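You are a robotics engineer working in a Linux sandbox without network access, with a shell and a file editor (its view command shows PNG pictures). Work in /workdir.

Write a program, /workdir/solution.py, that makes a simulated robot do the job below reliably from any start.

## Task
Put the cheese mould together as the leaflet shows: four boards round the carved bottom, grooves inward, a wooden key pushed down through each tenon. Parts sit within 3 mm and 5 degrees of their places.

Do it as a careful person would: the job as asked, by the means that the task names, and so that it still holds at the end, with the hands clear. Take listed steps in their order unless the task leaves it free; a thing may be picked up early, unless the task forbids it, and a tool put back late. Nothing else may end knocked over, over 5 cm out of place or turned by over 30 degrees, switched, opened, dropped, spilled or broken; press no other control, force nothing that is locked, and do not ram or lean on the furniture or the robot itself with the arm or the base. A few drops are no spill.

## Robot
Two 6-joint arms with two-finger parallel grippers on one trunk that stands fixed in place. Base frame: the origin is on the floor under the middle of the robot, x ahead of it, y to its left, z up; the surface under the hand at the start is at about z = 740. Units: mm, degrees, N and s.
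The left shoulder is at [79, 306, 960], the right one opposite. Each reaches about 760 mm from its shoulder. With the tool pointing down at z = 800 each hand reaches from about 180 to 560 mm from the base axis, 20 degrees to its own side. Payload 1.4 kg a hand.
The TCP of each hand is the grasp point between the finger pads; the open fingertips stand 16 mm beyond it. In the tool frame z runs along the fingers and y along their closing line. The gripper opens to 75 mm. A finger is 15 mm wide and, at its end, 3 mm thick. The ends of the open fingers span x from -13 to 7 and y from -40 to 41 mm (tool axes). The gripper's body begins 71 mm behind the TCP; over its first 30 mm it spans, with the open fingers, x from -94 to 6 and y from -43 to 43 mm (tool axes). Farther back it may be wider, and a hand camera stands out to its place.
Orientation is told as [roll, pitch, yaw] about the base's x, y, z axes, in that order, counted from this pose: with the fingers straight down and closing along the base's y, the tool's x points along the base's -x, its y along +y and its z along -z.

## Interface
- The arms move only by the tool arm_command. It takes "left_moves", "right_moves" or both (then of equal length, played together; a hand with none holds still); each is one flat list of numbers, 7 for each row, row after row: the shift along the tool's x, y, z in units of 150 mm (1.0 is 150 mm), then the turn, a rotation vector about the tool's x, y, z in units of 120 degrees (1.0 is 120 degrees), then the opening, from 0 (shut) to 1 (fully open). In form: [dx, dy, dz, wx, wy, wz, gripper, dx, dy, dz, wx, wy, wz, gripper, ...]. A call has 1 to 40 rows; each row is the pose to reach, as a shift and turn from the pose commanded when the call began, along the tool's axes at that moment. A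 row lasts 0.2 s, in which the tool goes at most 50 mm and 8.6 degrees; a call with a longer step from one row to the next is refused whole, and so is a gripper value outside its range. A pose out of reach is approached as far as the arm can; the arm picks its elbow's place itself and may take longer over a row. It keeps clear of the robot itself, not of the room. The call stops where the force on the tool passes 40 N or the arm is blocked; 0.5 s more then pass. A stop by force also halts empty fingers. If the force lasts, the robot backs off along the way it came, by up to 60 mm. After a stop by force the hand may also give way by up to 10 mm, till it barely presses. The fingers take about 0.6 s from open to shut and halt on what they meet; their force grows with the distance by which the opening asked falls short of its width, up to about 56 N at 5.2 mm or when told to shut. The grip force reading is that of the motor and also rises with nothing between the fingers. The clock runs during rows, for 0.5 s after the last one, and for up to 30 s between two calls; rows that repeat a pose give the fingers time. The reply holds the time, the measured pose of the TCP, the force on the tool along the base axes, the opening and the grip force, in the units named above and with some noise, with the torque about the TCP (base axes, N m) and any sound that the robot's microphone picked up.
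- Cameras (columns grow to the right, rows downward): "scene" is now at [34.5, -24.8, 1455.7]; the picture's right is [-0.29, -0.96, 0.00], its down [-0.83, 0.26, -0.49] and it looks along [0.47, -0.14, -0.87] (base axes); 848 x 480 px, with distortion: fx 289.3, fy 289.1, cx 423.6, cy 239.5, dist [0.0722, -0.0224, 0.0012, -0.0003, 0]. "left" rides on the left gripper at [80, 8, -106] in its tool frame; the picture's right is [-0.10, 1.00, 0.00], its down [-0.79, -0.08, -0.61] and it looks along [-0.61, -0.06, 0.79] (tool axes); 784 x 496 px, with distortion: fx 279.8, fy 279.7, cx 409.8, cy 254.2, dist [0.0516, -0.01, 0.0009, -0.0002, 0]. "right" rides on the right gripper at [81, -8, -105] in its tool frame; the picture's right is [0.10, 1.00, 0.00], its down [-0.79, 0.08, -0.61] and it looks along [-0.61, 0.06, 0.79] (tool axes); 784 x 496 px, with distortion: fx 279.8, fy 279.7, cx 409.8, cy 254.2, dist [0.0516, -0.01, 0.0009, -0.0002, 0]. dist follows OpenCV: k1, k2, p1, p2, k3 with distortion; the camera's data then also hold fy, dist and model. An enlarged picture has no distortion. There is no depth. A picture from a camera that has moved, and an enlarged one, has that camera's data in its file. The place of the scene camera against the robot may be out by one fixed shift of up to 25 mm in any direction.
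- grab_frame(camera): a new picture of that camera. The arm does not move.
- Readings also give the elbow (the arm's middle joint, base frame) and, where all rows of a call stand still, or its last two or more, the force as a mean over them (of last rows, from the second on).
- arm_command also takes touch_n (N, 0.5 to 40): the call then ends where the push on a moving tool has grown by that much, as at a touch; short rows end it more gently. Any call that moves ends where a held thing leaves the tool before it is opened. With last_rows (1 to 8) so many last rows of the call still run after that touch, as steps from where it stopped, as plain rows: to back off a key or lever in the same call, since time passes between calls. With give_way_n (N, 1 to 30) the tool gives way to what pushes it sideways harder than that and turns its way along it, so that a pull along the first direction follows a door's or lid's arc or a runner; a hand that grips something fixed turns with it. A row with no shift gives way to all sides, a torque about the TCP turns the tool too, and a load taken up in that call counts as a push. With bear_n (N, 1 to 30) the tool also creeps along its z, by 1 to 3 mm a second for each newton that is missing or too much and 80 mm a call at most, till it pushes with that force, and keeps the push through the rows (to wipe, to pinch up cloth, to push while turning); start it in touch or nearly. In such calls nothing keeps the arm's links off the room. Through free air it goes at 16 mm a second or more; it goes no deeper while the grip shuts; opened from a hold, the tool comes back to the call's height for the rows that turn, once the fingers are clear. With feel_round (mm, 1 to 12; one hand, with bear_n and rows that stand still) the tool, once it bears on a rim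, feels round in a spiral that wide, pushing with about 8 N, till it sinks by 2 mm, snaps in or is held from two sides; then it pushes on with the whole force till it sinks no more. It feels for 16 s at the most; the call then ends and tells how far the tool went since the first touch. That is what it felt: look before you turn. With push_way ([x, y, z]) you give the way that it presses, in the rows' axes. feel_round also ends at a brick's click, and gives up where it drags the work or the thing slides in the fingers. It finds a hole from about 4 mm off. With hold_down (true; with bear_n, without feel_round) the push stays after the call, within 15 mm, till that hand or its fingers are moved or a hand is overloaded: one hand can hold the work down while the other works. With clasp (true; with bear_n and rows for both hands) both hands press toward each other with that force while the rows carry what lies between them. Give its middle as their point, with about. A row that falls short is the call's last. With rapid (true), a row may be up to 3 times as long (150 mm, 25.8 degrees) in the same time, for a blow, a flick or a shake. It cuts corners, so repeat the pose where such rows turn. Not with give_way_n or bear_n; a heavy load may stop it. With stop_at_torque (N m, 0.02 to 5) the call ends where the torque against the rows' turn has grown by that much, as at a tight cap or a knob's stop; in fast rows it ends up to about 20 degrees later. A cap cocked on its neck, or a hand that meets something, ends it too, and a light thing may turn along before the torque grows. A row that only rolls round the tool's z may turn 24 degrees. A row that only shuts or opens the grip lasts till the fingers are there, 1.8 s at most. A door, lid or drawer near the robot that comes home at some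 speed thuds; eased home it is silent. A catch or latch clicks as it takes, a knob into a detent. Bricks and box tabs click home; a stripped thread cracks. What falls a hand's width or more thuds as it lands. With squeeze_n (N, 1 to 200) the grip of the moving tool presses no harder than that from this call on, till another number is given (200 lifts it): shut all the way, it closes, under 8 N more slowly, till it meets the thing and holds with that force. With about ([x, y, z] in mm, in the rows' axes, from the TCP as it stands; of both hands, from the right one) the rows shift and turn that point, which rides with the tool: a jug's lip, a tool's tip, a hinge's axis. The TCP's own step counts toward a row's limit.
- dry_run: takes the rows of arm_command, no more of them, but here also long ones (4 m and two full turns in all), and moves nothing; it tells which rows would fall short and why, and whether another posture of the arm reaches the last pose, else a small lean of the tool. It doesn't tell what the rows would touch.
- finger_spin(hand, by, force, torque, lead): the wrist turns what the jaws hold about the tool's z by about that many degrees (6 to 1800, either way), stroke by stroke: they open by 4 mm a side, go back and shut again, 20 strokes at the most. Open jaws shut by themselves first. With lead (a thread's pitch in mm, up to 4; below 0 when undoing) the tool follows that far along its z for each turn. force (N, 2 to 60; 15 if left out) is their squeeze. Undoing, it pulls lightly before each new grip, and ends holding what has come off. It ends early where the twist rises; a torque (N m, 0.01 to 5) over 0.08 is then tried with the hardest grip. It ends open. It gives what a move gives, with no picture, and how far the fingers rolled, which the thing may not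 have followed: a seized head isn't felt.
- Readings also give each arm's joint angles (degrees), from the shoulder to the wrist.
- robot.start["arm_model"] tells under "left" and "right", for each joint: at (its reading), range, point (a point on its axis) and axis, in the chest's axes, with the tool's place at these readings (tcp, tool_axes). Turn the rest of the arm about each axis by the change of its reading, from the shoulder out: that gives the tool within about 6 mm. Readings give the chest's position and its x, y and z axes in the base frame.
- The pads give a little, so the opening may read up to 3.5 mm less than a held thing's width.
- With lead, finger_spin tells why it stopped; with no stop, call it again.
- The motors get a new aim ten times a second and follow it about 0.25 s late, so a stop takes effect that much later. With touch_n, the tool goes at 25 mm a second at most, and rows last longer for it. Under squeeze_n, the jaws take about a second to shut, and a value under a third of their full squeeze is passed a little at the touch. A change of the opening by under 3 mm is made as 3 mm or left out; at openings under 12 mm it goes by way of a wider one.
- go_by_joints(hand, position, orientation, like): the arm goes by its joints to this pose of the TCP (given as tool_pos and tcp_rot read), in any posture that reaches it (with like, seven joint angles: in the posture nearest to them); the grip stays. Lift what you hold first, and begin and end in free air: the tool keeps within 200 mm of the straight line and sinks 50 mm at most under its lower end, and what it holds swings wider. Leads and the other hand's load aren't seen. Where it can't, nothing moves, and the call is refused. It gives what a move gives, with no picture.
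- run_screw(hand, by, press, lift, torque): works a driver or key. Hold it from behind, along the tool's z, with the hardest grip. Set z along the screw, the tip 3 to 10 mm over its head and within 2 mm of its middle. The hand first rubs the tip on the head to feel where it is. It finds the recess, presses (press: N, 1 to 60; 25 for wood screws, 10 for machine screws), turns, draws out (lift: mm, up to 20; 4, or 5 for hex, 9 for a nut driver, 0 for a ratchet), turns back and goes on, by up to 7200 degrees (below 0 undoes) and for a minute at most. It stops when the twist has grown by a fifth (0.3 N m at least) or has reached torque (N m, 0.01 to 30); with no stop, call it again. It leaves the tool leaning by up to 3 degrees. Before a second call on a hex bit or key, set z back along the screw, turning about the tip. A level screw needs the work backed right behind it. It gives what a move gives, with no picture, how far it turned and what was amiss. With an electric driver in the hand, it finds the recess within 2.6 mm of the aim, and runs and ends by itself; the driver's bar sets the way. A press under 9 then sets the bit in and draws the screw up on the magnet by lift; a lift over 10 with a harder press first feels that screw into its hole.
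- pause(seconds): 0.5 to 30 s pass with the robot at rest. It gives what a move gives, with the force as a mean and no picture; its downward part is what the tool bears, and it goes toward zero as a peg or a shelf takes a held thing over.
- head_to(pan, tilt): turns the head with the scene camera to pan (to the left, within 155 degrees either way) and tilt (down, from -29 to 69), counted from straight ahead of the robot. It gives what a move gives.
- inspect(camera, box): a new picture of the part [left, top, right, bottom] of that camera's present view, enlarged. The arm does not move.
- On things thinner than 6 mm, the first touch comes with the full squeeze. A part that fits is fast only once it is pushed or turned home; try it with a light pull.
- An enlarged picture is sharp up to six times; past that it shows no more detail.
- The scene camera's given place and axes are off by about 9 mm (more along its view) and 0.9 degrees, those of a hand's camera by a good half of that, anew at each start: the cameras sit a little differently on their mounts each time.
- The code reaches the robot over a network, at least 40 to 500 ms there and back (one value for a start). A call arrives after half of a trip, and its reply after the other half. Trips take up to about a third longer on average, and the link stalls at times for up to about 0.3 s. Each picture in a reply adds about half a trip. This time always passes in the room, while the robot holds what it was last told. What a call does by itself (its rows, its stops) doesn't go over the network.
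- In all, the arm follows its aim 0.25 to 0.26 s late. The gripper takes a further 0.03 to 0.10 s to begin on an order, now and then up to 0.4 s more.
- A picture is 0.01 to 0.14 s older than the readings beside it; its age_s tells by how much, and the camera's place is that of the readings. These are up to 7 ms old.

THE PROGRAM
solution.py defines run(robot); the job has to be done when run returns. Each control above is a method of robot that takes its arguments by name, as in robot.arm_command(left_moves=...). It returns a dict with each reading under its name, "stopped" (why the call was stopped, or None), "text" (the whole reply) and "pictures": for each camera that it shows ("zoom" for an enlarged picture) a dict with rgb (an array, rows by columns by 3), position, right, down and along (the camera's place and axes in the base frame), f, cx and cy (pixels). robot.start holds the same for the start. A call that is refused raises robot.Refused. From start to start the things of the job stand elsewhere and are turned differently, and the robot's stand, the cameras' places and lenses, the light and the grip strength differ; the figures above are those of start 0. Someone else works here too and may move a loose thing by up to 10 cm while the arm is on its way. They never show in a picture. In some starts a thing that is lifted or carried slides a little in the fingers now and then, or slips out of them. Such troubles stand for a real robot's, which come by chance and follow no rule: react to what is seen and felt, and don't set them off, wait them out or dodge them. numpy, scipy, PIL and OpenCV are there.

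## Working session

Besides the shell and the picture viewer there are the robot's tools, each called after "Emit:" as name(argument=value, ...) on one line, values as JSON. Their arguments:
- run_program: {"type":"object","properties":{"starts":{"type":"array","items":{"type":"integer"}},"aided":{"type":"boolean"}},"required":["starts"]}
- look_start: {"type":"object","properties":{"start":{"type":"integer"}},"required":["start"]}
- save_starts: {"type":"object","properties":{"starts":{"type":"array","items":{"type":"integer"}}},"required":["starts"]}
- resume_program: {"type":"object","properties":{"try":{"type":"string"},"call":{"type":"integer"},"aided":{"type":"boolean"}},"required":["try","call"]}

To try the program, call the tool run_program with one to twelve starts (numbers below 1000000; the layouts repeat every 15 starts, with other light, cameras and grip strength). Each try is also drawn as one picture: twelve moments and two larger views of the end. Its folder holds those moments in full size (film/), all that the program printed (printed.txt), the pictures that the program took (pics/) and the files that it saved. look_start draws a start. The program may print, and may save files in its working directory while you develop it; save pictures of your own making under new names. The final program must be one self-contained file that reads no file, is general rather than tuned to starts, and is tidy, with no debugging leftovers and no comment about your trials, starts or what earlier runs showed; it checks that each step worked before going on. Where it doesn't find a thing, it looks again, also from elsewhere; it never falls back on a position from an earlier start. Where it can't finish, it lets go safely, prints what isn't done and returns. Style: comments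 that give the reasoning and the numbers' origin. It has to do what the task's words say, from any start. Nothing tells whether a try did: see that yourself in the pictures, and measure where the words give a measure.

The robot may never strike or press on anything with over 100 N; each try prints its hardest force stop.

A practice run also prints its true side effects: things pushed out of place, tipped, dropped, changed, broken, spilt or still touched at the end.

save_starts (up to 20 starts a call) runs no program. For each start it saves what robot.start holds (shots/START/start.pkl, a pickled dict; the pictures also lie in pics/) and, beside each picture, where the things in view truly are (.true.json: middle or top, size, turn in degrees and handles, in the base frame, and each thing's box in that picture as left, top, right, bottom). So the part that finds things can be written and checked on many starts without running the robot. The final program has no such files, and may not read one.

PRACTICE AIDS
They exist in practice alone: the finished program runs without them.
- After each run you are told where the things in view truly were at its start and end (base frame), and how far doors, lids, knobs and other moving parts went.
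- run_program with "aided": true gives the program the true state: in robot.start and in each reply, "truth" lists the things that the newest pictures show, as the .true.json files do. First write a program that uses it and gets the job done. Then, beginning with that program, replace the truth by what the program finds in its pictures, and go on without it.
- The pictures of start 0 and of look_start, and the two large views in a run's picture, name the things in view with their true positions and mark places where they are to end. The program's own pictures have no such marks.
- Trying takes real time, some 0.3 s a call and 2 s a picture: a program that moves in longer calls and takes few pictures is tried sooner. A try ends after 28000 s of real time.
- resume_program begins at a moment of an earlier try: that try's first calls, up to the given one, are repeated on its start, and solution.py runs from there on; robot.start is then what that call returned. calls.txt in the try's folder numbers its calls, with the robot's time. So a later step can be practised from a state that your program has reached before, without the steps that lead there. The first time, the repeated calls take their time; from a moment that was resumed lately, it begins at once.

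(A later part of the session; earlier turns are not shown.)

```bash
cd /workdir; cat src/10_geometry* src/20_shapes* src/30_world*
```

```text
import contextlib
import itertools
from dataclasses import dataclass, replace

import cv2
import numpy as np
from scipy.ndimage import gaussian_filter1d
from scipy.spatial import ConvexHull
from scipy.spatial.transform import Rotation

# Lengths are in mm and angles in degrees; twists (shift, rotation vector) are in mm and radians.
TABLE = 740.0
HANDS = ("left", "right")
SIDE = {"left": 1, "right": -1}
OTHER = {"left": "right", "right": "left"}


class Trouble(Exception):
    """A step did not go as planned; the table has to be looked over again."""


# ---------------------------------------------------------------- rigid motions

def shift(x=0.0, y=0.0, z=0.0):
    """A translation. As with turn(), arrays give a stack of 4 x 4 matrices."""
    x, y, z = np.broadcast_arrays(x, y, z)
    pose = np.tile(np.eye(4), x.shape + (1, 1))
    pose[..., :3, 3] = np.stack([x, y, z], -1)
    return pose


def turn(axis, degrees):
    angle = np.radians(degrees)
    i, j = {"x": (1, 2), "y": (2, 0), "z": (0, 1)}[axis]
    pose = np.tile(np.eye(4), np.shape(angle) + (1, 1))
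    pose[..., i, i] = pose[..., j, j] = np.cos(angle)
    pose[..., j, i], pose[..., i, j] = np.sin(angle), -np.sin(angle)
    return pose


def on_table(x, y, yaw):
    return shift(x, y, TABLE) @ turn("z", yaw)


def inv(pose):
    back = np.array(pose)
    back[..., :3, :3] = np.swapaxes(pose[..., :3, :3], -1, -2)
    back[..., :3, 3:] = -back[..., :3, :3] @ pose[..., :3, 3:]
    return back


def carry(pose, points):
    """Points (n x 3) moved by a pose or by each of a stack of poses."""
    return np.asarray(points, float) @ np.swapaxes(pose[..., :3, :3], -1, -2) + pose[..., None, :3, 3]


def from_twist(twist):
    pose = shift(*twist[:3])
    pose[:3, :3] = Rotation.from_rotvec(twist[3:]).as_matrix()
    return pose


def to_twist(pose):
    return np.r_[pose[:3, 3], Rotation.from_matrix(pose[:3, :3]).as_rotvec()]


def adjoint(pose):
    """Maps a twist in the pose's own axes to one about the base origin."""
    matrix = np.zeros((6, 6))
    matrix[:3, :3] = matrix[3:, 3:] = pose[:3, :3]
    matrix[:3, 3:] = np.cross(pose[:3, 3], pose[:3, :3].T).T
    return matrix


def apart(a, b):
    """Distance and angle between two poses."""
    twist = to_twist(inv(a) @ b)
    return np.linalg.norm(twist[:3]), np.degrees(np.linalg.norm(twist[3:]))


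def yaw_of(pose):
    return np.degrees(np.arctan2(pose[..., 1, 0], pose[..., 0, 0]))


def mesh(*axes):
    """All combinations of values, as one flat array for each axis."""
    return [axis.ravel() for axis in np.meshgrid(*axes)]


def wrap(angle, period=360.0):
    return (angle + period / 2) % period - period / 2


DOWN = turn("y", 180)  # the tool's axes with the fingers straight down, closing along y


# ---------------------------------------------------------------- the arms
# Link sizes and joint ranges as robot.start["arm_model"] gives them. The joints are: swing,
# shoulder, elbow, wrist pitch (these three about parallel axes), wrist lean, roll.

SHOULDER_OUT, UPPER_ARM, FOREARM, WRIST_LINK = 20.0, 264.0, (-60.0, 245.0), 74.0
WRIST_TO_TCP = (44.0, 0.0, 166.3)
ELBOW_STRAIGHT = np.degrees(np.arctan2(-FOREARM[0], FOREARM[1]))
JOINT_LOW = np.array([-148, -88, ELBOW_STRAIGHT, -88, -88, -118])
JOINT_HIGH = np.array([148, 118, 175, 88, 88, 118])
JOINT_AXES = "zyyyxz"
LINKS = [shift(SHOULDER_OUT), shift(z=UPPER_ARM), shift(FOREARM[0], 0, FOREARM[1]),
         shift(z=WRIST_LINK), shift(), shift(*WRIST_TO_TCP)]


def arm_base(hand):
    return np.array([60.0, 300.0 * SIDE[hand], 960.0])


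def forward(hand, angles):
    """The frames of the six joints, then the tool's."""
    pose, frames = shift(*arm_base(hand)), []
    for axis, angle, link in zip(JOINT_AXES, angles, LINKS):
        frames.append(pose @ turn(axis, angle))
        pose = frames[-1] @ link
    return frames + [pose]


def inverse(hand, pose):
    """Joint angles, elbow up, for a pose or a stack of them. Too far gives a straight elbow."""
    wrist = pose[..., :3, 3] - pose[..., :3, :3] @ WRIST_TO_TCP - arm_base(hand)
    swing = np.degrees(np.arctan2(wrist[..., 1], wrist[..., 0]))
    axes = turn("z", -swing) @ pose
    pitch = np.arctan2(axes[..., 0, 2], axes[..., 2, 2]) % (2 * np.pi)
    lean = -np.arcsin(np.clip(axes[..., 1, 2], -1, 1))
    roll = np.arctan2(axes[..., 1, 0], axes[..., 1, 1])
    out = np.hypot(wrist[..., 0], wrist[..., 1]) - SHOULDER_OUT - WRIST_LINK * np.sin(pitch)
    up = wrist[..., 2] - WRIST_LINK * np.cos(pitch)
    fore = np.hypot(*FOREARM)
    bend = np.arccos(np.clip((out ** 2 + up ** 2 - UPPER_ARM ** 2 - fore ** 2) / (2 * UPPER_ARM * fore), -1, 1))
    shoulder = np.arctan2(out, up) - np.arctan2(fore * np.sin(bend), UPPER_ARM + fore * np.cos(bend))
    elbow = bend + np.radians(ELBOW_STRAIGHT)
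    rest = np.degrees(np.stack([shoulder, elbow, pitch - shoulder - elbow, lean, roll], -1))
    return np.concatenate([swing[..., None], rest], -1)


def leeway(hand, pose, errors):
    """Degrees left to the nearest joint limit. The last 20 degrees of the elbow gain only
    8 mm of reach, so they count as spent."""
    angles = inverse(hand, pose) - errors
    return np.minimum(angles - JOINT_LOW - [0, 0, 20, 0, 0, 0], JOINT_HIGH - angles).min(-1)


# ---------------------------------------------------------------- shapes
# The outer sizes are the parts' own; the joints' sizes were measured in enlarged pictures, to
# about 0.2 mm. A board's frame: x along it, groove towards +y, z up from the edge it stands on.
# A key's frame: x across its broad face, z up from its tip.

BOARD_END, BOARD_FACE, BOARD_TOP = 98.0, 9.0, 64.0
SHOULDER = 58.0                      # half the length of a tenon board without its tenons
SEAT = SHOULDER + BOARD_FACE         # from the mould's middle to any board's middle
TENON_Z, MORTISE_Z = (31.1, 50.9), (30.0, 51.9)
MORTISE_X = (57.25, 76.9)
KEY_HOLE_X, KEY_HOLE_Y = (76.8, 85.4), 4.65
GROOVE_Z, GROOVE_DEPTH = (10.6, 23.0), 4.5
PLATE_EDGE, PLATE_Z = 62.0, (12.3, 22.0)
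KEY_NECK, KEY_TOP, KEY_FACE = 28.0, 62.0, 3.5
HOLDER_SIZE, HOLDER_HOLE, KEY_IN_HOLDER = (55.0, 18.0, 29.5), 30.0, 2.0
BOARD_STAR, PLATE_STAR = (2.0, 10.6, 19.4, 3.3), (5.3, 25.8, 46.6, 7.9)
STAR_Z = 31.4

# Colours: the table, the bottom and mortise boards, the tenon boards, holders, keys, the robot, anything.
GREEN, PINE, RED, OCHRE, DARK, GREY, ANY = range(7)


def box(x, y, z):
    return np.array(list(itertools.product(x, y, z)), float)


def both(half):
    return -half, half


def rectangle(u, v):
    return [(u[0], v[0]), (u[1], v[0]), (u[1], v[1]), (u[0], v[1])]


def ring(corners):
    return list(zip(corners, corners[1:] + corners[:1]))


def prism(a, b):
    return ring(a) + ring(b) + list(zip(a, b))


def petals(inner, waist, outer, half_width):
    """The eight lozenges of a carved star."""
    lozenge = [(inner, 0, 0), (waist, half_width, 0), (outer, 0, 0), (waist, -half_width, 0)]
    return carry(turn("z", np.arange(0, 360, 45)), lozenge)[..., :2]


class Shape:
    """Edges to match in pictures, and convex solids that hide things and must not be run into."""

    def __init__(self, colour, solids, edges=(), marks=()):
        self.colour, self.solids = colour, solids
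        self.edges = np.array([*edges, *marks], float).reshape(-1, 2, 3)
        self.is_mark = np.arange(len(self.edges)) >= len(edges)  # carvings and the rims of holes
        self.corners = np.vstack(solids)
        self.boxes = np.array([(np.min(solid, 0), np.max(solid, 0)) for solid in solids], float)
        hulls = [np.unique(ConvexHull(solid).equations.round(5), axis=0) for solid in solids]
        most = max(map(len, hulls))
        self.planes = np.array([hull[np.arange(most) % len(hull)] for hull in hulls])
        self.middle = (self.corners.min(0) + self.corners.max(0)) / 2
        self.radius = np.linalg.norm(self.corners - self.middle, axis=1).max()

    def holds(self, points, margin=0.0):
        return np.any(np.all((points >= self.boxes[:, :1] - margin) & (points <= self.boxes[:, 1:] + margin), 2), 0)

    def cast(self, eye, rays):
        """For rays from the eye, in the shape's axes: how far along each it is hit, and on which face."""
        depth, face = np.full(len(rays), np.inf), np.zeros(len(rays), int)
        offset = self.middle - eye
        miss = offset @ offset - (rays @ offset) ** 2 / np.einsum("ij,ij->i", rays, rays)
        near = np.flatnonzero(miss < self.radius ** 2)
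        for planes in self.planes:
            slope = rays[near] @ planes[:, :3].T + 1e-12
            crossing = -(planes[:, :3] @ eye + planes[:, 3]) / slope
            entries = np.where(slope < 0, crossing, -np.inf)
            entry, leave = entries.max(1), np.where(slope > 0, crossing, np.inf).min(1)
            hit = (entry < leave) & (entry > 0) & (entry < depth[near] - 1e-6)
            depth[near[hit]] = entry[hit]
            # Faces that lie in one plane get one number.
            face[near[hit]] = np.round(planes @ (701, 307, 101, 10))[entries[hit].argmax(1)]
        return depth, face


def grooved(half_length):
    floor = BOARD_FACE - GROOVE_DEPTH
    profile = [(-BOARD_FACE, 0), (BOARD_FACE, 0), (BOARD_FACE, GROOVE_Z[0]), (floor, GROOVE_Z[0]),
               (floor, GROOVE_Z[1]), (BOARD_FACE, GROOVE_Z[1]), (BOARD_FACE, BOARD_TOP), (-BOARD_FACE, BOARD_TOP)]
    edges = prism(*[[(x, y, z) for y, z in profile] for x in both(half_length)])
    marks = [edge for petal in petals(*BOARD_STAR) for edge in ring([(u, -BOARD_FACE, STAR_Z + v) for u, v in petal])]
    solids = [box(both(half_length), both(BOARD_FACE), (0, GROOVE_Z[0])),
              box(both(half_length), (-BOARD_FACE, floor), GROOVE_Z),
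              box(both(half_length), both(BOARD_FACE), (GROOVE_Z[1], BOARD_TOP))]
    return solids, edges, marks


def tenon_board():
    solids, edges, marks = grooved(SHOULDER)
    low, high = TENON_Z
    for end in (1, -1):
        # The tenon is as thick as the board; only the top and underside of its tip are chamfered.
        root, bevel, tip = [[(end * x, y, z) for y, z in rectangle(both(BOARD_FACE), (low + cut, high - cut))]
                            for x, cut in ((SHOULDER, 0), (BOARD_END - 3.2, 0), (BOARD_END, 2.7))]
        edges += [ring(root)[0], ring(root)[2]] + ring(tip) + list(zip(root, bevel)) + list(zip(bevel, tip))
        marks += ring([(end * x, y, high) for x, y in rectangle(KEY_HOLE_X, both(KEY_HOLE_Y))])
        solids.append(np.array(root + bevel + tip))
    return Shape(RED, solids, edges, marks)


def mortise_board():
    solids, edges, marks = grooved(BOARD_END)
    for end, y in itertools.product((1, -1), both(BOARD_FACE)):
        marks += ring([(end * x, y, z) for x, z in rectangle(MORTISE_X, MORTISE_Z)])
    return Shape(PINE, solids, edges, marks)


def carved_bottom():
    square = rectangle(both(PLATE_EDGE), both(PLATE_EDGE))
    edges = prism(*[[(x, y, z) for x, y in square] for z in PLATE_Z])
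    marks = [edge for petal in petals(*PLATE_STAR) for edge in ring([(x, y, PLATE_Z[1]) for x, y in petal])]
    return Shape(PINE, [box(both(PLATE_EDGE), both(PLATE_EDGE), PLATE_Z)], edges, marks)


def wooden_key():
    half = [(2.0, 0), (4.0, 6.0), (4.0, KEY_NECK), (8.7, KEY_NECK), (12.0, KEY_TOP)]
    outline = half + [(-x, z) for x, z in half[::-1]]
    solids = [np.array([(sign * x, y, z) for x, z in piece for sign in (1, -1) for y in both(KEY_FACE)])
              for piece in (half[:3], half[3:])]
    return Shape(DARK, solids, prism(*[[(x, y, z) for x, z in outline] for y in both(KEY_FACE)]))


def key_holder():
    x, y, z = HOLDER_SIZE
    edges = prism(*[[(u, v, w) for u, v in rectangle(both(x), both(y))] for w in (0, z)])
    return Shape(OCHRE, [box(both(x), both(y), (0, z))], edges)


def finger(sign):
    """One finger in tool axes, with its pad at y = 0; its outline was fitted to the hand cameras'
    pictures at several openings."""
    tip, heel, back = (7.2, 0, 14.2), (-4.8, -0.5, 11.6), (-38.5, 1.4, -26.5)
    nail, knee, cheek = (8.0, 2.65, 14.8), (8.0, 7.6, -13.0), (8.1, 20.8, -44.8)
    end = np.array([tip, heel, nail, knee, (-4.8, 2.65, 11.6), (7.2, 0, -13), (-26.5, 0, -13), (-26.5, 7.6, -13)])
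    root = np.vstack([box((-26.5, 8), (0, 7.6), (-13,)), box((-72, 9), (0, 28), (-64,))])
    edges = np.array([(tip, heel), (heel, back), (tip, nail), (nail, knee), (knee, cheek)])
    return Shape(GREY, [end * (1, sign, 1), root * (1, sign, 1)], edges * (1, sign, 1))


SHAPES = {"bottom": carved_bottom(), "tenon": tenon_board(), "mortise": mortise_board(),
          "key": wooden_key(), "holder": key_holder()}
FINGERS = {sign: finger(sign) for sign in (1, -1)}
# The rest of the robot is only roughed out, on the large side: the fingers as other cameras see
# them, the gripper's body, the wrist, the hand camera with its stalk, and the two long links in
# their joints' frames.
ROUGH_FINGERS = {sign: Shape(ANY, [(solid[:, None] + box(both(3), both(1), both(3))).reshape(-1, 3) for solid in shape.solids])
                 for sign, shape in FINGERS.items()}
PALM = Shape(ANY, [box((-98, 12), both(52), (-115, -60)), box((-85, -3), both(41), (-280, -115))])
CAMERA_MOUNT = Shape(ANY, [box((62, 106), both(28), (-136, -92)), box((-10, 80), both(20), (-160, -105))])
ARM_LINKS = {1: Shape(ANY, [box(both(50), both(55), (0, 320))]),
             2: Shape(ANY, [box((-115, 10), both(60), (-55, 290))])}
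TRUNK = Shape(ANY, [box((-200, 165), both(435), (600, 865))])


def hand_bodies(pose, opening, fingers):
    return [(fingers[sign], pose @ shift(y=sign * opening / 2)) for sign in (1, -1)] + [(PALM, pose), (CAMERA_MOUNT, pose)]


# ---------------------------------------------------------------- what is where
# The joints leave under a millimetre of play, while the hands are read to some degrees only. So
# the parts' poses and the errors of arms and cameras are all estimated together, in one Kalman
# filter that every picture feeds.

KINDS = ("bottom", "tenon", "tenon", "mortise", "mortise", "holder", "holder", "key", "key", "key", "key")


def spread(mm, degrees):
    """Standard deviations of a twist; either argument is one number or one for each axis."""
    return np.r_[np.broadcast_to(mm, 3), np.radians(np.broadcast_to(degrees, 3))]


def flat_spread(pose, mm, degrees):
    """The spread, in a resting part's own axes, of its sliding on the table."""
    level = abs(pose[2, :3]) < 0.6
    return spread(mm * level, degrees * ~level)


def in_fingers(part, mm):
    """The spread of a held part's sliding on the pads, on which it lies flat; a degree goes with a mm."""
    closing = abs(part.anchor[1, :3]) > 0.6
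    return spread(np.where(closing, 0.03, mm), np.where(closing, mm, 0.05))


def read_pose(reply, hand):
    pose = shift(*reply[hand + "_tool_pos"])
    pose[:3, :3] = Rotation.from_euler("xyz", reply[hand + "_tcp_rot"], degrees=True).as_matrix()
    return pose @ DOWN


def camera_pose(data):
    pose = shift(*data["position"])
    pose[:3, :3] = Rotation.from_matrix(np.column_stack([data["right"], data["down"], data["along"]])).as_matrix()
    return pose


class Part:
    def __init__(self, kind, slot):
        self.kind, self.shape, self.slot = kind, SHAPES[kind], slot
        self.anchor = None  # its pose in the base frame, or in that of the hand that holds it; None if lost
        self.hand = None
        self.star = 0.0     # evidence that a board's star, and so its groove, is on the side believed
        self.snug = False   # whether a hand has pushed it home, and has not gripped it since
        self.misses = 0     # how often in a row a hand has gone for it in vain
        self.doubted = np.eye(4)  # where a passing look last missed it


class World:
    # The arms' errors are those that the robot's description gives (2 to 6 degrees at the hand),
    # shared among the joints' zeros and their sag; what neither explains came to 1 mm and 0.3 degrees.
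    PLAY = spread(1.0, 0.3)
    ARM_ERRORS = {"zeros": np.radians([1.5] * 6), "sag": np.radians([0.6] * 3), "play": PLAY,
                  "mount": spread((4, 4, 7), 0.5)}

    def __init__(self, start):
        errors = {"scene": spread(16, 0.9)}
        errors.update({(hand, name): size for hand in HANDS for name, size in self.ARM_ERRORS.items()})
        errors.update({number: np.zeros(6) for number in range(len(KINDS))})
        ends = np.cumsum([len(size) for size in errors.values()])
        self.slots = {name: slice(end - len(size), end) for (name, size), end in zip(errors.items(), ends)}
        self.state = np.zeros(ends[-1])
        self.cov = np.diag(np.concatenate(list(errors.values())) ** 2)
        self.parts = [Part(kind, self.slots[number]) for number, kind in enumerate(KINDS)]
        self.read = {hand: read_pose(start, hand) for hand in HANDS}
        self.width = {hand: start[hand + "_width"] for hand in HANDS}
        self.mount = {hand: inv(self.read[hand]) @ camera_pose(start["pictures"][hand]) for hand in HANDS}
        self.head = camera_pose(start["pictures"]["scene"])
        self.table_tint = {}
        self.blocked = {hand: [] for hand in HANDS}  # poses at which an arm could go no farther

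    def known(self, *kinds):
        return [part for part in self.parts if part.anchor is not None and (not kinds or part.kind in kinds)]

    def lost(self, *kinds):
        return [part for part in self.parts if part.anchor is None and (not kinds or part.kind in kinds)]

    def held(self, hand):
        return next((part for part in self.known() if part.hand == hand), None)

    # Each of the next three gives a pose and its twist per unit of the state.

    def hand(self, hand):
        angles = inverse(hand, self.read[hand])
        levers = self.levers(hand, angles)
        frames = forward(hand, angles + self.joint_errors(hand, levers))
        jacobian = np.zeros((6, len(self.state)))
        joints = np.column_stack([adjoint(frame)[:, 3 + "xyz".index(axis)] for frame, axis in zip(frames, JOINT_AXES)])
        jacobian[:, self.slots[hand, "zeros"]] = joints
        jacobian[:, self.slots[hand, "sag"]] = joints[:, 1:4] * levers
        # At full stretch the model's arm falls a little short of the reading; the rest is kept.
        rest = inv(forward(hand, angles)[-1]) @ self.read[hand]
        return self.offset(frames[-1] @ rest, jacobian, self.slots[hand, "play"])

    def camera(self, camera):
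        if camera == "scene":
            return self.offset(self.head, np.zeros((6, len(self.state))), self.slots["scene"])
        pose, jacobian = self.hand(camera)
        return self.offset(pose @ self.mount[camera], jacobian, self.slots[camera, "mount"])

    def part(self, part):
        pose, jacobian = self.hand(part.hand) if part.hand else (np.eye(4), np.zeros((6, len(self.state))))
        return self.offset(pose @ part.anchor, jacobian, part.slot)

    def offset(self, pose, jacobian, slot):
        pose = pose @ from_twist(self.state[slot])
        jacobian[:, slot] = adjoint(pose)
        return pose, jacobian

    def pose(self, thing):
        """The best estimate for a part or, given its name, a hand."""
        return (self.hand(thing) if thing in HANDS else self.part(thing))[0]

    @staticmethod
    def levers(hand, angles):
        """How far the hand's weight hangs out from the three pitching joints, in units of 300 mm."""
        frames = forward(hand, angles)
        outward = frames[0][:3, 0]
        return np.array([(frames[-1][:3, 3] - frame[:3, 3]) @ outward for frame in frames[1:4]]) / 300

    def joint_errors(self, hand, levers):
        sag = np.r_[0, self.state[self.slots[hand, "sag"]] * levers, 0, 0]
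        return np.degrees(self.state[self.slots[hand, "zeros"]] + sag)

    def to_reading(self, hand, pose):
        """What the hand will read when it truly is at this pose."""
        pose = pose @ inv(from_twist(self.state[self.slots[hand, "play"]]))
        angles = inverse(hand, pose)
        rest = inv(forward(hand, angles)[-1]) @ pose
        return forward(hand, angles - self.joint_errors(hand, self.levers(hand, angles)))[-1] @ rest

    def note_reading(self, hand, reading):
        """The farther an arm has moved, the less of its play is still known."""
        distance, angle = apart(self.read[hand], reading)
        self.read[hand] = reading
        if distance > 0.4 or angle > 0.25:
            slot, kept = self.slots[hand, "play"], 0.9 * np.exp(-distance / 60 - angle / 15)
            self.state[slot] *= kept
            self.cov[slot] *= kept
            self.cov[:, slot] *= kept
            self.cov[slot, slot] += np.diag(self.PLAY ** 2) * (1 - kept ** 2)

    def loosen(self, part, size):
        self.cov[part.slot, part.slot] += np.diag(size ** 2)

    def put(self, part, pose, size, hand=None):
        """Takes a part to be at a pose (in the hand's frame if one holds it), forgetting all else."""
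        part.anchor, part.hand = pose, hand
        self.cov[part.slot] = self.cov[:, part.slot] = 0
        self.loosen(part, size)

    def put_by(self, part, pose, size, jacobian):
        """Takes a part to be at a pose that is known relative to something else, whose errors it shares."""
        link = np.eye(len(self.state))
        link[part.slot] = adjoint(inv(pose)) @ jacobian * (size > 0)[:, None]
        part.anchor, part.hand = pose, None
        self.cov = link @ self.cov @ link.T
        self.loosen(part, size)

    def turn_round(self, part):
        signs = np.ones(len(self.state))
        signs[part.slot] = -1, -1, 1, -1, -1, 1
        part.anchor, part.star = part.anchor @ turn("z", 180), -part.star
        self.cov *= np.outer(signs, signs)

    def fold(self):
        """Moves the parts' corrections out of the state, so that they stay small."""
        for part in self.known():
            part.anchor = part.anchor @ from_twist(self.state[part.slot])
        self.state[self.parts[0].slot.start:] = 0

    def save(self):
        return self.state.copy(), self.cov.copy(), [(part.anchor, part.hand, part.star) for part in self.parts]

    def restore(self, saved):
        self.state, self.cov = saved[0].copy(), saved[1].copy()
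        for part, fields in zip(self.parts, saved[2]):
            part.anchor, part.hand, part.star = fields

    def bodies(self, camera):
        """All that a camera may see, as shapes with their poses: the parts first, then the robot."""
        bodies = [(part.shape, self.pose(part)) for part in self.known()]
        for hand in sorted(HANDS, key=lambda name: name != camera):
            tool = self.pose(hand)
            if hand == camera:
                bodies += hand_bodies(tool, self.width[hand], FINGERS)[:-1]
            else:
                frames = forward(hand, inverse(hand, tool))
                bodies += hand_bodies(tool, self.width[hand], ROUGH_FINGERS)
                bodies += [(shape, frames[joint]) for joint, shape in ARM_LINKS.items()]
        return bodies + [(TRUNK, np.eye(4))]
```

```bash
cd /workdir; cat src/40_seeing* src/50_rig*
```

```text
# ---------------------------------------------------------------- matching edges
# A tint is (log R/G, log G/B, log brightness), taken relative to the table's in the same picture,
# which cancels the light and the camera's cast. Means and spreads are from the parts' pictures.

TINT = np.array([(0, 0, -0.2), (0.35, 0.17, 0.2), (0.61, 0.2, -0.3), (0.45, 0.32, 0), (0.45, 0.04, -0.8),
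                 (0.11, -0.2, -0.5), (0.3, 0, 0)])
TINT_SPREAD = np.array([(0.055, 0.085, 0.8), (0.1, 0.13, 0.6), (0.11, 0.13, 0.6), (0.09, 0.12, 0.6), (0.1, 0.13, 0.45),
                        (0.06, 0.1, 0.5), (2, 2, 3)])
BACK = 720.0        # behind this x stand the leaflet, the can and the bowl
FITS, STRAYED = 0.65, 0.42  # most parts agree by 0.9 if they are where they are believed, and by 0.3 if not
EDGE_ERROR = 0.2    # how far a whole edge of a shape may be from the real one


def tint(rgb):
    red, green, blue = np.moveaxis(np.log(rgb + 6.0), -1, 0)  # the offset keeps grain from colouring the dark
    return np.stack([red - green, green - blue, (red + green + blue) / 3], -1)


def unlikeness(tints, colours):
    """Squared distance in spreads. Shade reddens every colour, and deep shade leaves little of any."""
    light = tints[..., 2:]
    slack = TINT_SPREAD[colours] + 0.4 * np.maximum(-light - 0.6, 0)
    return np.sum(((tints + light * (0.12, 0.12, 0) - TINT[colours]) / slack) ** 2, -1)


class Picture:
    """An enlarged picture, which is free of distortion."""

    def __init__(self, camera, data):
        self.camera, self.given = camera, camera_pose(data)
        self.rgb = np.asarray(data["rgb"], np.float32)
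        self.size = np.array(self.rgb.shape[1::-1])
        self.focal, self.centre = data["f"], np.array([data["cx"], data["cy"]])

    def project(self, eye, points):
        local = (points - eye[:3, 3]) @ eye[:3, :3]
        return local[..., :2] / np.maximum(local[..., 2:], 1e-3) * self.focal + self.centre, local[..., 2]

    def rays(self, eye, pixels):
        return np.c_[(pixels - self.centre) / self.focal, np.ones(len(pixels))] @ eye[:3, :3].T

    def inside(self, pixels, margin=0):
        return np.all((pixels >= margin) & (pixels <= self.size - 1 - margin), -1)

    def sample(self, pixels, image=None):
        return cv2.remap(self.rgb if image is None else image, pixels.astype(np.float32), None, cv2.INTER_LINEAR,
                         borderMode=cv2.BORDER_REPLICATE)


def trace(bodies, eye, rays):
    """What each ray meets first: depth, the body's number (-1 for none), face and colour."""
    depth = np.where(rays[:, 2] < -0.05, (TABLE - 0.5 - eye[2, 3]) / np.minimum(rays[:, 2], -0.05), 1e4)
    ground = eye[:3, 3] + rays * depth[:, None]
    colour = np.where((ground[:, 0] > 120) & (ground[:, 0] < BACK) & (abs(ground[:, 1]) < 700), GREEN, ANY)
    body, face = np.full(len(rays), -1), np.zeros(len(rays), int)
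    for number, (shape, pose) in enumerate(bodies):
        hits, faces = shape.cast((eye[:3, 3] - pose[:3, 3]) @ pose[:3, :3], rays @ pose[:3, :3])
        nearer = hits < depth
        depth[nearer], body[nearer], face[nearer], colour[nearer] = hits[nearer], number, faces[nearer], shape.colour
    return depth, body, face, colour


def table_tint(world, picture):
    """The table's tint where the picture should show it; else as this camera last saw it."""
    eye = world.camera(picture.camera)[0]
    grid = np.stack(np.meshgrid(*[np.linspace(5, size - 5, 24) for size in picture.size]), -1).reshape(-1, 2)
    tints = tint(picture.sample(grid[None])[0])
    bare = trace(world.bodies(picture.camera), eye, picture.rays(eye, grid))[3] == GREEN
    bare &= tints[:, 0] < np.percentile(tints[:, 0], 5) + 0.15  # nothing else is as green
    if bare.sum() > 40 or picture.camera not in world.table_tint:
        world.table_tint[picture.camera] = np.median(tints[bare if bare.any() else slice(None)], 0)
    return world.table_tint[picture.camera]


class Outline:
    """Points on the edges that the picture should show if all were as believed."""

    def __init__(self, world, picture, parts, fingers):
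        bodies, known = world.bodies(picture.camera), world.known()
        eye, eye_jacobian = world.camera(picture.camera)
        self.jacobians = {known.index(part): world.part(part)[1] - eye_jacobian for part in parts}
        if fingers:
            self.jacobians.update({len(known) + n: world.hand(picture.camera)[1] - eye_jacobian for n in (0, 1)})
        ends = np.vstack([carry(bodies[n][1], bodies[n][0].edges.reshape(-1, 3)) for n in self.jacobians]).reshape(-1, 2, 3)
        owner = np.concatenate([np.full(len(bodies[n][0].edges), n) for n in self.jacobians])
        is_mark = np.concatenate([bodies[n][0].is_mark for n in self.jacobians])

        tips, depths = picture.project(eye, ends)
        length = np.linalg.norm(tips[:, 1] - tips[:, 0], axis=1)
        count = np.where((length > 5) & (depths.min(1) > 15), np.clip(np.round(length / 10), 1, 60), 0).astype(int)
        edge = np.repeat(np.arange(len(ends)), count)
        share = (np.arange(len(edge)) - (np.cumsum(count) - count)[edge] + 0.5) / count[edge]
        points = ends[edge, 0] + share[:, None] * (ends[edge, 1] - ends[edge, 0])
        pixels, depth = picture.project(eye, points)
        keep = picture.inside(pixels, 6)
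        keep[keep] = trace(bodies, eye, picture.rays(eye, pixels[keep]))[0] > depth[keep] - 0.4
        edge, points, pixels, depth = edge[keep], points[keep], pixels[keep], depth[keep]
        tangent = (tips[edge, 1] - tips[edge, 0]) / length[edge, None]
        normal = tangent[:, ::-1] * (1, -1)

        # An edge is usable where it parts two faces. One that another edge blurs into counts for
        # less, and only if it parts two colours.
        beside = pixels + np.array([-3, -0.7, 0.7, 3])[:, None, None] * normal
        _, body, face, colour = [a.reshape(4, -1) for a in trace(bodies, eye, picture.rays(eye, beside.reshape(-1, 2)))]
        label, own = body * 100000 + face, body[1:3] == owner[edge]
        crisp = (label[0] == label[1]) & (label[2] == label[3])
        keep = crisp | (colour[0] == colour[1]) & (colour[1] != colour[2]) & (colour[2] == colour[3])
        keep &= np.where(is_mark[edge], own.all(0), own.any(0) & (label[1] != label[2]))

        edge = edge[keep]
        self.owner, self.is_mark, self.colours = owner[edge], is_mark[edge], colour[1:3, keep].T
        self.points, self.pixels, self.normal, self.tangent = points[keep], pixels[keep], normal[keep], tangent[keep]
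        self.plain = (self.colours[:, 0] != self.colours[:, 1]) & (self.colours != ANY).all(1)
        self.central = picture.inside(self.pixels, 20)  # else the real edge may be just out of the picture
        self.scale = picture.focal / depth[keep]  # pixels to the mm
        self.error = np.hypot(EDGE_ERROR * self.scale, np.where(crisp[keep], 0, 1.0))
        self.sharers = np.bincount(edge, minlength=1)[edge]
        sideways = np.sum(self.normal * (self.pixels - picture.centre), 1) / picture.focal
        self.pull = np.c_[self.normal, -sideways] @ eye[:3, :3].T * self.scale[:, None]
        per_twist = np.c_[self.pull, np.cross(self.points, self.pull)]
        self.found = np.zeros(len(edge), bool)
        self.rows = np.zeros((len(edge), len(world.state)))  # pixels along the normal per unit of the state
        for number, jacobian in self.jacobians.items():
            self.rows[self.owner == number] = per_twist[self.owner == number] @ jacobian

    def doubt(self, cov):
        return np.sqrt(np.maximum(np.sum(self.rows @ cov * self.rows, 1), 0))

    def search(self, picture, table, reach):
        """The likeliest few edges across each point: their offsets in pixels, and how well they suit."""
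        steps = np.arange(-int(reach.max()) - 5, int(reach.max()) + 6)
        across = self.pixels[:, None] + steps[:, None] * self.normal[:, None]
        profile = np.mean([picture.sample(across + along * self.tangent[:, None]) for along in (-2, -1, 0, 1, 2)], 0)
        slope = np.linalg.norm(gaussian_filter1d(profile, 1.0, axis=1, order=1), axis=2)
        before, here, after = slope[:, 3:-5], slope[:, 4:-4], slope[:, 5:-3]
        peak = (here > before) & (here >= after) & picture.inside(across[:, 4:-4], 2) & (abs(steps[4:-4]) <= reach[:, None])
        point, step = np.nonzero(peak & (here > 1.5))
        before, here, after = before[point, step], here[point, step], after[point, step]
        offset = steps[step + 4] + 0.5 * (after - before) / (2 * here - before - after)
        sides = np.stack([profile[point, step + 1] + profile[point, step + 2],
                          profile[point, step + 6] + profile[point, step + 7]], 1) / 2
        misfit = unlikeness(tint(sides) - table, self.colours[point]).sum(1) / np.where(self.is_mark[point], 4, 1)
        contrast = here / (sides.mean((1, 2)) + 30)
        suits = contrast ** 2 / (contrast ** 2 + 0.04 ** 2) / (1 + (misfit / 10) ** 3)
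        offsets, merits = np.zeros((2, *peak.shape))
        offsets[point, step], merits[point, step] = offset, suits
        best = np.argsort(-merits, 1)[:, :5]
        self.offsets, self.merits = np.take_along_axis(offsets, best, 1), np.take_along_axis(merits, best, 1)

    def match(self, moved, doubt):
        """Shares each point among its edges by nearness: mean offset, its variance, and the chance of a match."""
        weights = self.merits * np.exp(-0.5 * ((self.offsets - moved[:, None]) / doubt[:, None]) ** 2)
        total = weights.sum(1) + 1e-12
        mean = np.sum(weights * self.offsets, 1) / total
        return mean, np.sum(weights * (self.offsets - mean[:, None]) ** 2, 1) / total, total / (total + 0.15)


def absorb(world, picture, parts=None, within=40.0, fingers=False):
    """Corrects the world by one picture. The search starts as wide as the doubt is (at most
    `within` pixels) and narrows round by round. Returns the outline as finally matched."""
    parts = world.known() if parts is None else parts
    table, prior, cov = table_tint(world, picture), world.state.copy(), world.cov
    blur = within
    for _ in range(14):
        outline = Outline(world, picture, parts, fingers)
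        if not len(outline.rows):
            world.state = prior
            return outline
        floor = np.hypot(0.7, 1.5 * outline.error)
        doubt = np.minimum(outline.doubt(cov), within)
        blur = min(blur, np.percentile(doubt, 95))
        outline.search(picture, table, np.minimum(3 * np.hypot(doubt, floor) + blur + 2, 100))
        start = world.state.copy()
        for _ in range(3):
            moved = outline.rows @ (world.state - start)
            width = np.hypot(doubt, floor)
            offset, variance, chance = outline.match(moved, width)
            chance *= np.where(outline.plain, 1, 1 / (1 + (doubt / 3) ** 2))  # creases and carvings look alike
            # The points of one edge share its error, and while the search is wide, its mismatch too.
            shared = outline.error ** 2 + blur ** 2 + variance
            weighted = outline.rows.T * (chance / (0.5 ** 2 + shared * (1 + outline.sharers / 2)))
            information = weighted @ outline.rows
            cov = np.linalg.solve(np.eye(len(prior)) + world.cov @ information, world.cov)
            world.state = prior + cov @ (weighted @ offset + information @ (start - prior))
            doubt = np.minimum(np.hypot(outline.doubt(cov), np.minimum(blur, outline.doubt(world.cov))), within)
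            miss = (offset - outline.rows @ (world.state - start)) ** 2
            blur = np.clip(1.5 * np.sqrt(chance @ miss / (chance.sum() + 1e-9)), 0.8 * blur, 0.93 * blur)
        moved = outline.rows @ (world.state - start)
        if blur < 1.0 and np.percentile(abs(moved), 95) < 1.0:
            break
    outline.found = np.max(outline.merits * (abs(outline.offsets - moved[:, None]) < 1.5 * floor[:, None]), 1) > 0.1
    world.cov = (cov + cov.T) / 2
    world.fold()
    return outline


def agreement(world, outline, part):
    """The share of a part's edges that were found, or None if too little was in view. It is taken
    along the part and across it, as a board that has slid along itself still fits its long edges.
    Few edges leave it near 0.7."""
    own = (outline.owner == world.known().index(part)) & (outline.central | outline.found)
    if own.sum() < 12:
        return None
    telling = (outline.pull[own] / outline.scale[own, None] @ world.pose(part)[:3, :2]) ** 2
    return float(np.min((outline.found[own] @ telling + 2.8) / (telling.sum(0) + 4)))


def weigh_star(world, picture, part):
    """A board's outer face bears a star and its grooved face does not. Adds what the picture shows
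    of this to the evidence, and turns the believed board round if that is against it."""
    eye, pose = world.camera(picture.camera)[0], world.pose(part)
    seen_from = carry(inv(pose), [eye[:3, 3]])[0] - (0, 0, STAR_Z)
    distance, side = np.linalg.norm(seen_from), np.sign(seen_from[1])
    slant = (abs(seen_from[1]) - BOARD_FACE) / distance
    if slant < 0.22 or slant * picture.focal / distance < 0.35:  # a petal must be over 2 pixels wide
        return
    # The upper five petals lie clear of the groove; each is compared with the bare wood beside it.
    angles = np.radians(np.arange(0, 181, 45)[:, None] + (0, -22.5, 22.5)).ravel()
    radii = np.tile((BOARD_STAR[1], 17, 17), 5)
    points = carry(pose, np.c_[radii * np.cos(angles), np.full(15, side * BOARD_FACE), STAR_Z + radii * np.sin(angles)])
    pixels, depth = picture.project(eye, points)
    clear = picture.inside(pixels) & (trace(world.bodies(picture.camera), eye, picture.rays(eye, pixels))[0] > depth - 1)
    clear = clear.reshape(5, 3).all(1)
    if clear.sum() < 3:
        return
    green = np.log(picture.sample(pixels.reshape(5, 3, 2))[clear, :, 1] + 6)
    darker = np.median(green[:, 1:].mean(1) - green[:, 0])
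    part.star -= side * np.clip((darker - 0.26) / 0.1, -1, 1)
    if part.star < 0:
        world.turn_round(part)


def world_from(world, picture, parts=None, within=40.0):
    """Takes in a picture, and tells for each part how well it agrees."""
    outline = absorb(world, picture, parts, within)
    shares = {part: agreement(world, outline, part) for part in world.known()}
    for board in world.known("tenon", "mortise"):
        if (shares[board] or 0) > FITS and board.star < 3:
            weigh_star(world, picture, board)
    return shares


def strays_in(world, picture, parts):
    """Takes in a picture and returns those of the parts that are not where they were believed.
    One that agrees badly may have been nudged or have slid, so it is first sought round about."""
    before, shares = world.save(), world_from(world, picture)
    poor = [part for part in parts if shares[part] is not None and shares[part] < FITS]
    best = world.save()
    for mm in (2, 6):
        if all(shares[part] >= FITS for part in poor):
            break
        world.restore(before)
        for part in poor:
            world.loosen(part, in_fingers(part, mm) if part.hand else flat_spread(part.anchor, mm, 0.8 * mm))
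        again = {part: share or 0 for part, share in world_from(world, picture).items()}
        if sum(again[part] - shares[part] for part in poor) > 0.05:
            shares, best = again, world.save()
    strays = [part for part in poor if shares[part] < STRAYED]
    world.restore(before if strays else best)
    if strays and len(strays) < len(world.known()):
        world_from(world, picture, [part for part in world.known() if part not in strays])
    return strays


# ---------------------------------------------------------------- moving and looking

FULL_OPENING = 75.0
# Degrees by which friction lets each joint trail its aim, as measured in free air. The joints
# stick and slip, so a move also ends about half a millimetre off, by chance.
FRICTION = np.array([0.1, 0.42, 0.3, 0.18, 0.25, 0.25])


def tool(x, y, z, heading=0.0):
    """The tool's pose, fingers down. At heading 0 its camera is on the robot's side."""
    return shift(x, y, z) @ turn("z", heading) @ DOWN


def heading_of(pose):
    return np.degrees(np.arctan2(-pose[0, 1], pose[1, 1]))


def rest_pose(hand):
    """Out to the side, where the arm hides nothing on the table from the scene camera."""
    return tool(190, 540 * SIDE[hand], 965)


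def paces(count, eased=False):
    """The shares of a way that are done after each row. The soft arm overshoots at a sudden stop,
    so an eased way ends in ever shorter rows."""
    steps = np.r_[np.ones(count), (0.6, 0.3, 0.1) if eased else ()]
    return np.cumsum(steps) / steps.sum()


def sweep(hand, start, goal, shares):
    """Poses on the way from start to goal. The way goes round the shoulder and keeps the roll
    joint within its range; what is level in the hand at both ends stays level."""
    def polar(pose):
        x, y = pose[:2, 3] - arm_base(hand)[:2]
        swing, heading = np.degrees(np.arctan2(y, x)), heading_of(pose)
        tilt = to_twist(turn("z", -heading) @ pose @ DOWN)[3:]
        return np.r_[swing, np.hypot(x, y), pose[2, 3], wrap(heading - swing), tilt]

    way = polar(start) + np.outer(shares, polar(goal) - polar(start))
    poses = np.tile(np.eye(4), (len(way), 1, 1))
    poses[:, :3, :3] = Rotation.from_rotvec(way[:, 4:]).as_matrix()
    return (shift(*arm_base(hand)[:2]) @ turn("z", way[:, 0]) @ shift(way[:, 1], 0, way[:, 2])
            @ turn("z", way[:, 3]) @ poses @ DOWN)


def line(start, goal, step, turn_step=6.0, eased=False):
    twist = to_twist(inv(start) @ goal)
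    count = int(max(np.linalg.norm(twist[:3]) / step, np.degrees(np.linalg.norm(twist[3:])) / turn_step)) + 1
    return [start @ from_twist(twist * share) for share in paces(count, eased)]


class Rig:
    """The robot's controls, in terms of true poses."""

    def __init__(self, robot):
        self.robot, self.world = robot, World(robot.start)
        self.lens = {camera: (data["f"], np.array([data["cx"], data["cy"]]), np.array(data["rgb"].shape[1::-1]))
                     for camera, data in robot.start["pictures"].items()}
        self.aim = dict(self.world.read)  # the poses last commanded, as readings
        self.trail = {hand: np.zeros(6) for hand in HANDS}  # how much of the friction each joint has taken up
        self.opening = dict.fromkeys(HANDS, FULL_OPENING)
        self.reply = robot.start
        self.calibrated = set()

    def note(self, reply):
        self.reply = reply
        for hand in HANDS:
            self.world.note_reading(hand, read_pose(reply, hand))
            self.world.width[hand] = reply[hand + "_width"]

    def play(self, hand, poses, **options):
        """Sends poses as rows, 20 to a call so that no call turns by half a turn."""
        for first in range(0, len(poses), 20):
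            rows = [np.r_[to_twist(inv(self.aim[hand]) @ pose) / spread(150, 120), self.opening[hand] / FULL_OPENING]
                    for pose in poses[first:first + 20]]
            try:
                self.note(self.robot.arm_command(**{hand + "_moves": np.ravel(rows).tolist()}, **options))
            except self.robot.Refused as refusal:
                raise Trouble(f"a move was refused: {refusal}") from None
            for pose in poses[first:first + 20]:
                turned = inverse(hand, pose) - inverse(hand, self.aim[hand])
                self.aim[hand], self.trail[hand] = pose, np.clip(self.trail[hand] + turned, -FRICTION, FRICTION)
            short = next((why for key, why in self.reply.items() if key.startswith(hand + " hand out of reach")), None)
            if self.reply["stopped"] or short:
                trouble = Trouble(f"the {hand} arm stopped: {self.reply['stopped'] or short}")
                self.world.blocked[hand] += [self.world.pose(hand)] if short else []
                self.regain(hand)
                raise trouble

    def regain(self, hand):
        """After a stop the pose last commanded is unknown, and rows count from it. A move by the
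        joints sets it anew: to where the hand is, but clear of the joints' limits."""
        for spare in (4, 8, 16):
            angles = np.clip(inverse(hand, self.world.read[hand]), JOINT_LOW + spare + [0, 0, 8, 0, 0, 0], JOINT_HIGH - spare)
            self.aim[hand] = forward(hand, angles)[-1]
            self.aim[hand][2, 3] = max(self.aim[hand][2, 3], self.world.read[hand][2, 3] + spare / 2)
            turns = Rotation.from_matrix((self.aim[hand] @ DOWN)[:3, :3]).as_euler("xyz", degrees=True)
            with contextlib.suppress(self.robot.Refused):
                return self.note(self.robot.go_by_joints(hand=hand, position=self.aim[hand][:3, 3].tolist(), orientation=turns.tolist(),
                                                         like=list(self.reply[hand + "_joint angles"])))
        self.aim[hand] = self.world.read[hand]

    def travel(self, hand, goal, opening=None):
        """A long move through free air, at 175 mm and 35 degrees a second at most. The hand truly
        arrives up to a second after its readings do, so the last row is repeated."""
        self.opening[hand] = self.opening[hand] if opening is None else opening
        start = self.world.pose(hand) @ self.lag(hand)
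        steps = [apart(*pair) for pair in itertools.pairwise([start, *sweep(hand, start, goal, paces(12))])]
        shares = paces(int(12 * np.max(np.array(steps) / (35, 7))) + 1, eased=True)
        self.play(hand, [self.world.to_reading(hand, pose) for pose in sweep(hand, start, goal, np.r_[shares, 1, 1, 1])])

    def lag(self, hand):
        return inv(self.world.read[hand]) @ self.aim[hand]

    def move(self, hand, goal, step=25.0):
        """A straight move. The arm's present lag is expected to stay, except in the joints that
        clearly turn back: those are given their friction the other way."""
        aim = self.world.to_reading(hand, goal) @ self.lag(hand)
        angles, trail = inverse(hand, aim), self.trail[hand]
        turned = angles - inverse(hand, self.aim[hand])
        extra = np.clip(trail + 1.5 * (turned - np.clip(turned, -0.2, 0.2)), -FRICTION, FRICTION) - trail
        aim = forward(hand, angles + extra)[-1] @ inv(forward(hand, angles)[-1]) @ aim
        self.play(hand, line(self.aim[hand], aim, step, eased=True))

    def push(self, hand, offset, step=25.0):
        """Shifts the aim along the base's axes, wherever the hand has got to."""
        self.play(hand, line(self.aim[hand], shift(*offset) @ self.aim[hand], step))

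    def grip(self, hand, opening, **options):
        self.opening[hand] = opening
        self.play(hand, [self.aim[hand]] * 2, **options)

    def take_picture(self, camera, points, margin=10.0):
        """An enlarged picture that holds these points, with a margin in mm."""
        focal, centre, size = self.lens[camera]
        local = carry(inv(self.world.camera(camera)[0]), points)
        depth = np.maximum(local[:, 2:], 30)
        pixels, pad = local[:, :2] / depth * focal + centre, margin * focal / depth
        low, high = np.clip((pixels - pad).min(0), 0, size), np.clip((pixels + pad).max(0), 0, size)
        half = size / 2 * max(np.max((high - low) / size), 1 / 6)  # sharp up to six times
        middle = np.clip((low + high) / 2, half, size - half)
        reply = self.robot.inspect(camera=camera, box=np.r_[middle - half, middle + half].round().astype(int).tolist())
        picture = Picture(camera, reply["pictures"]["zoom"])
        # The camera's place comes with more decimals than the tool's pose does.
        if camera == "scene":
            self.world.head = picture.given
        else:
            self.world.note_reading(camera, picture.given @ inv(self.world.mount[camera]))
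        return picture

    def look(self, camera, parts, points=None, margin=12.0):
        """Looks at parts (or at points among them) and returns those that are not where they were believed."""
        if points is None:
            points = np.vstack([carry(self.world.pose(part), part.shape.corners) for part in parts])
        return strays_in(self.world, self.take_picture(camera, points, margin), parts)

    def see(self, camera, parts, points=None, margin=12.0):
        for part in self.look(camera, parts, points, margin):
            raise Trouble(f"a {part.kind} is not where it was")
```

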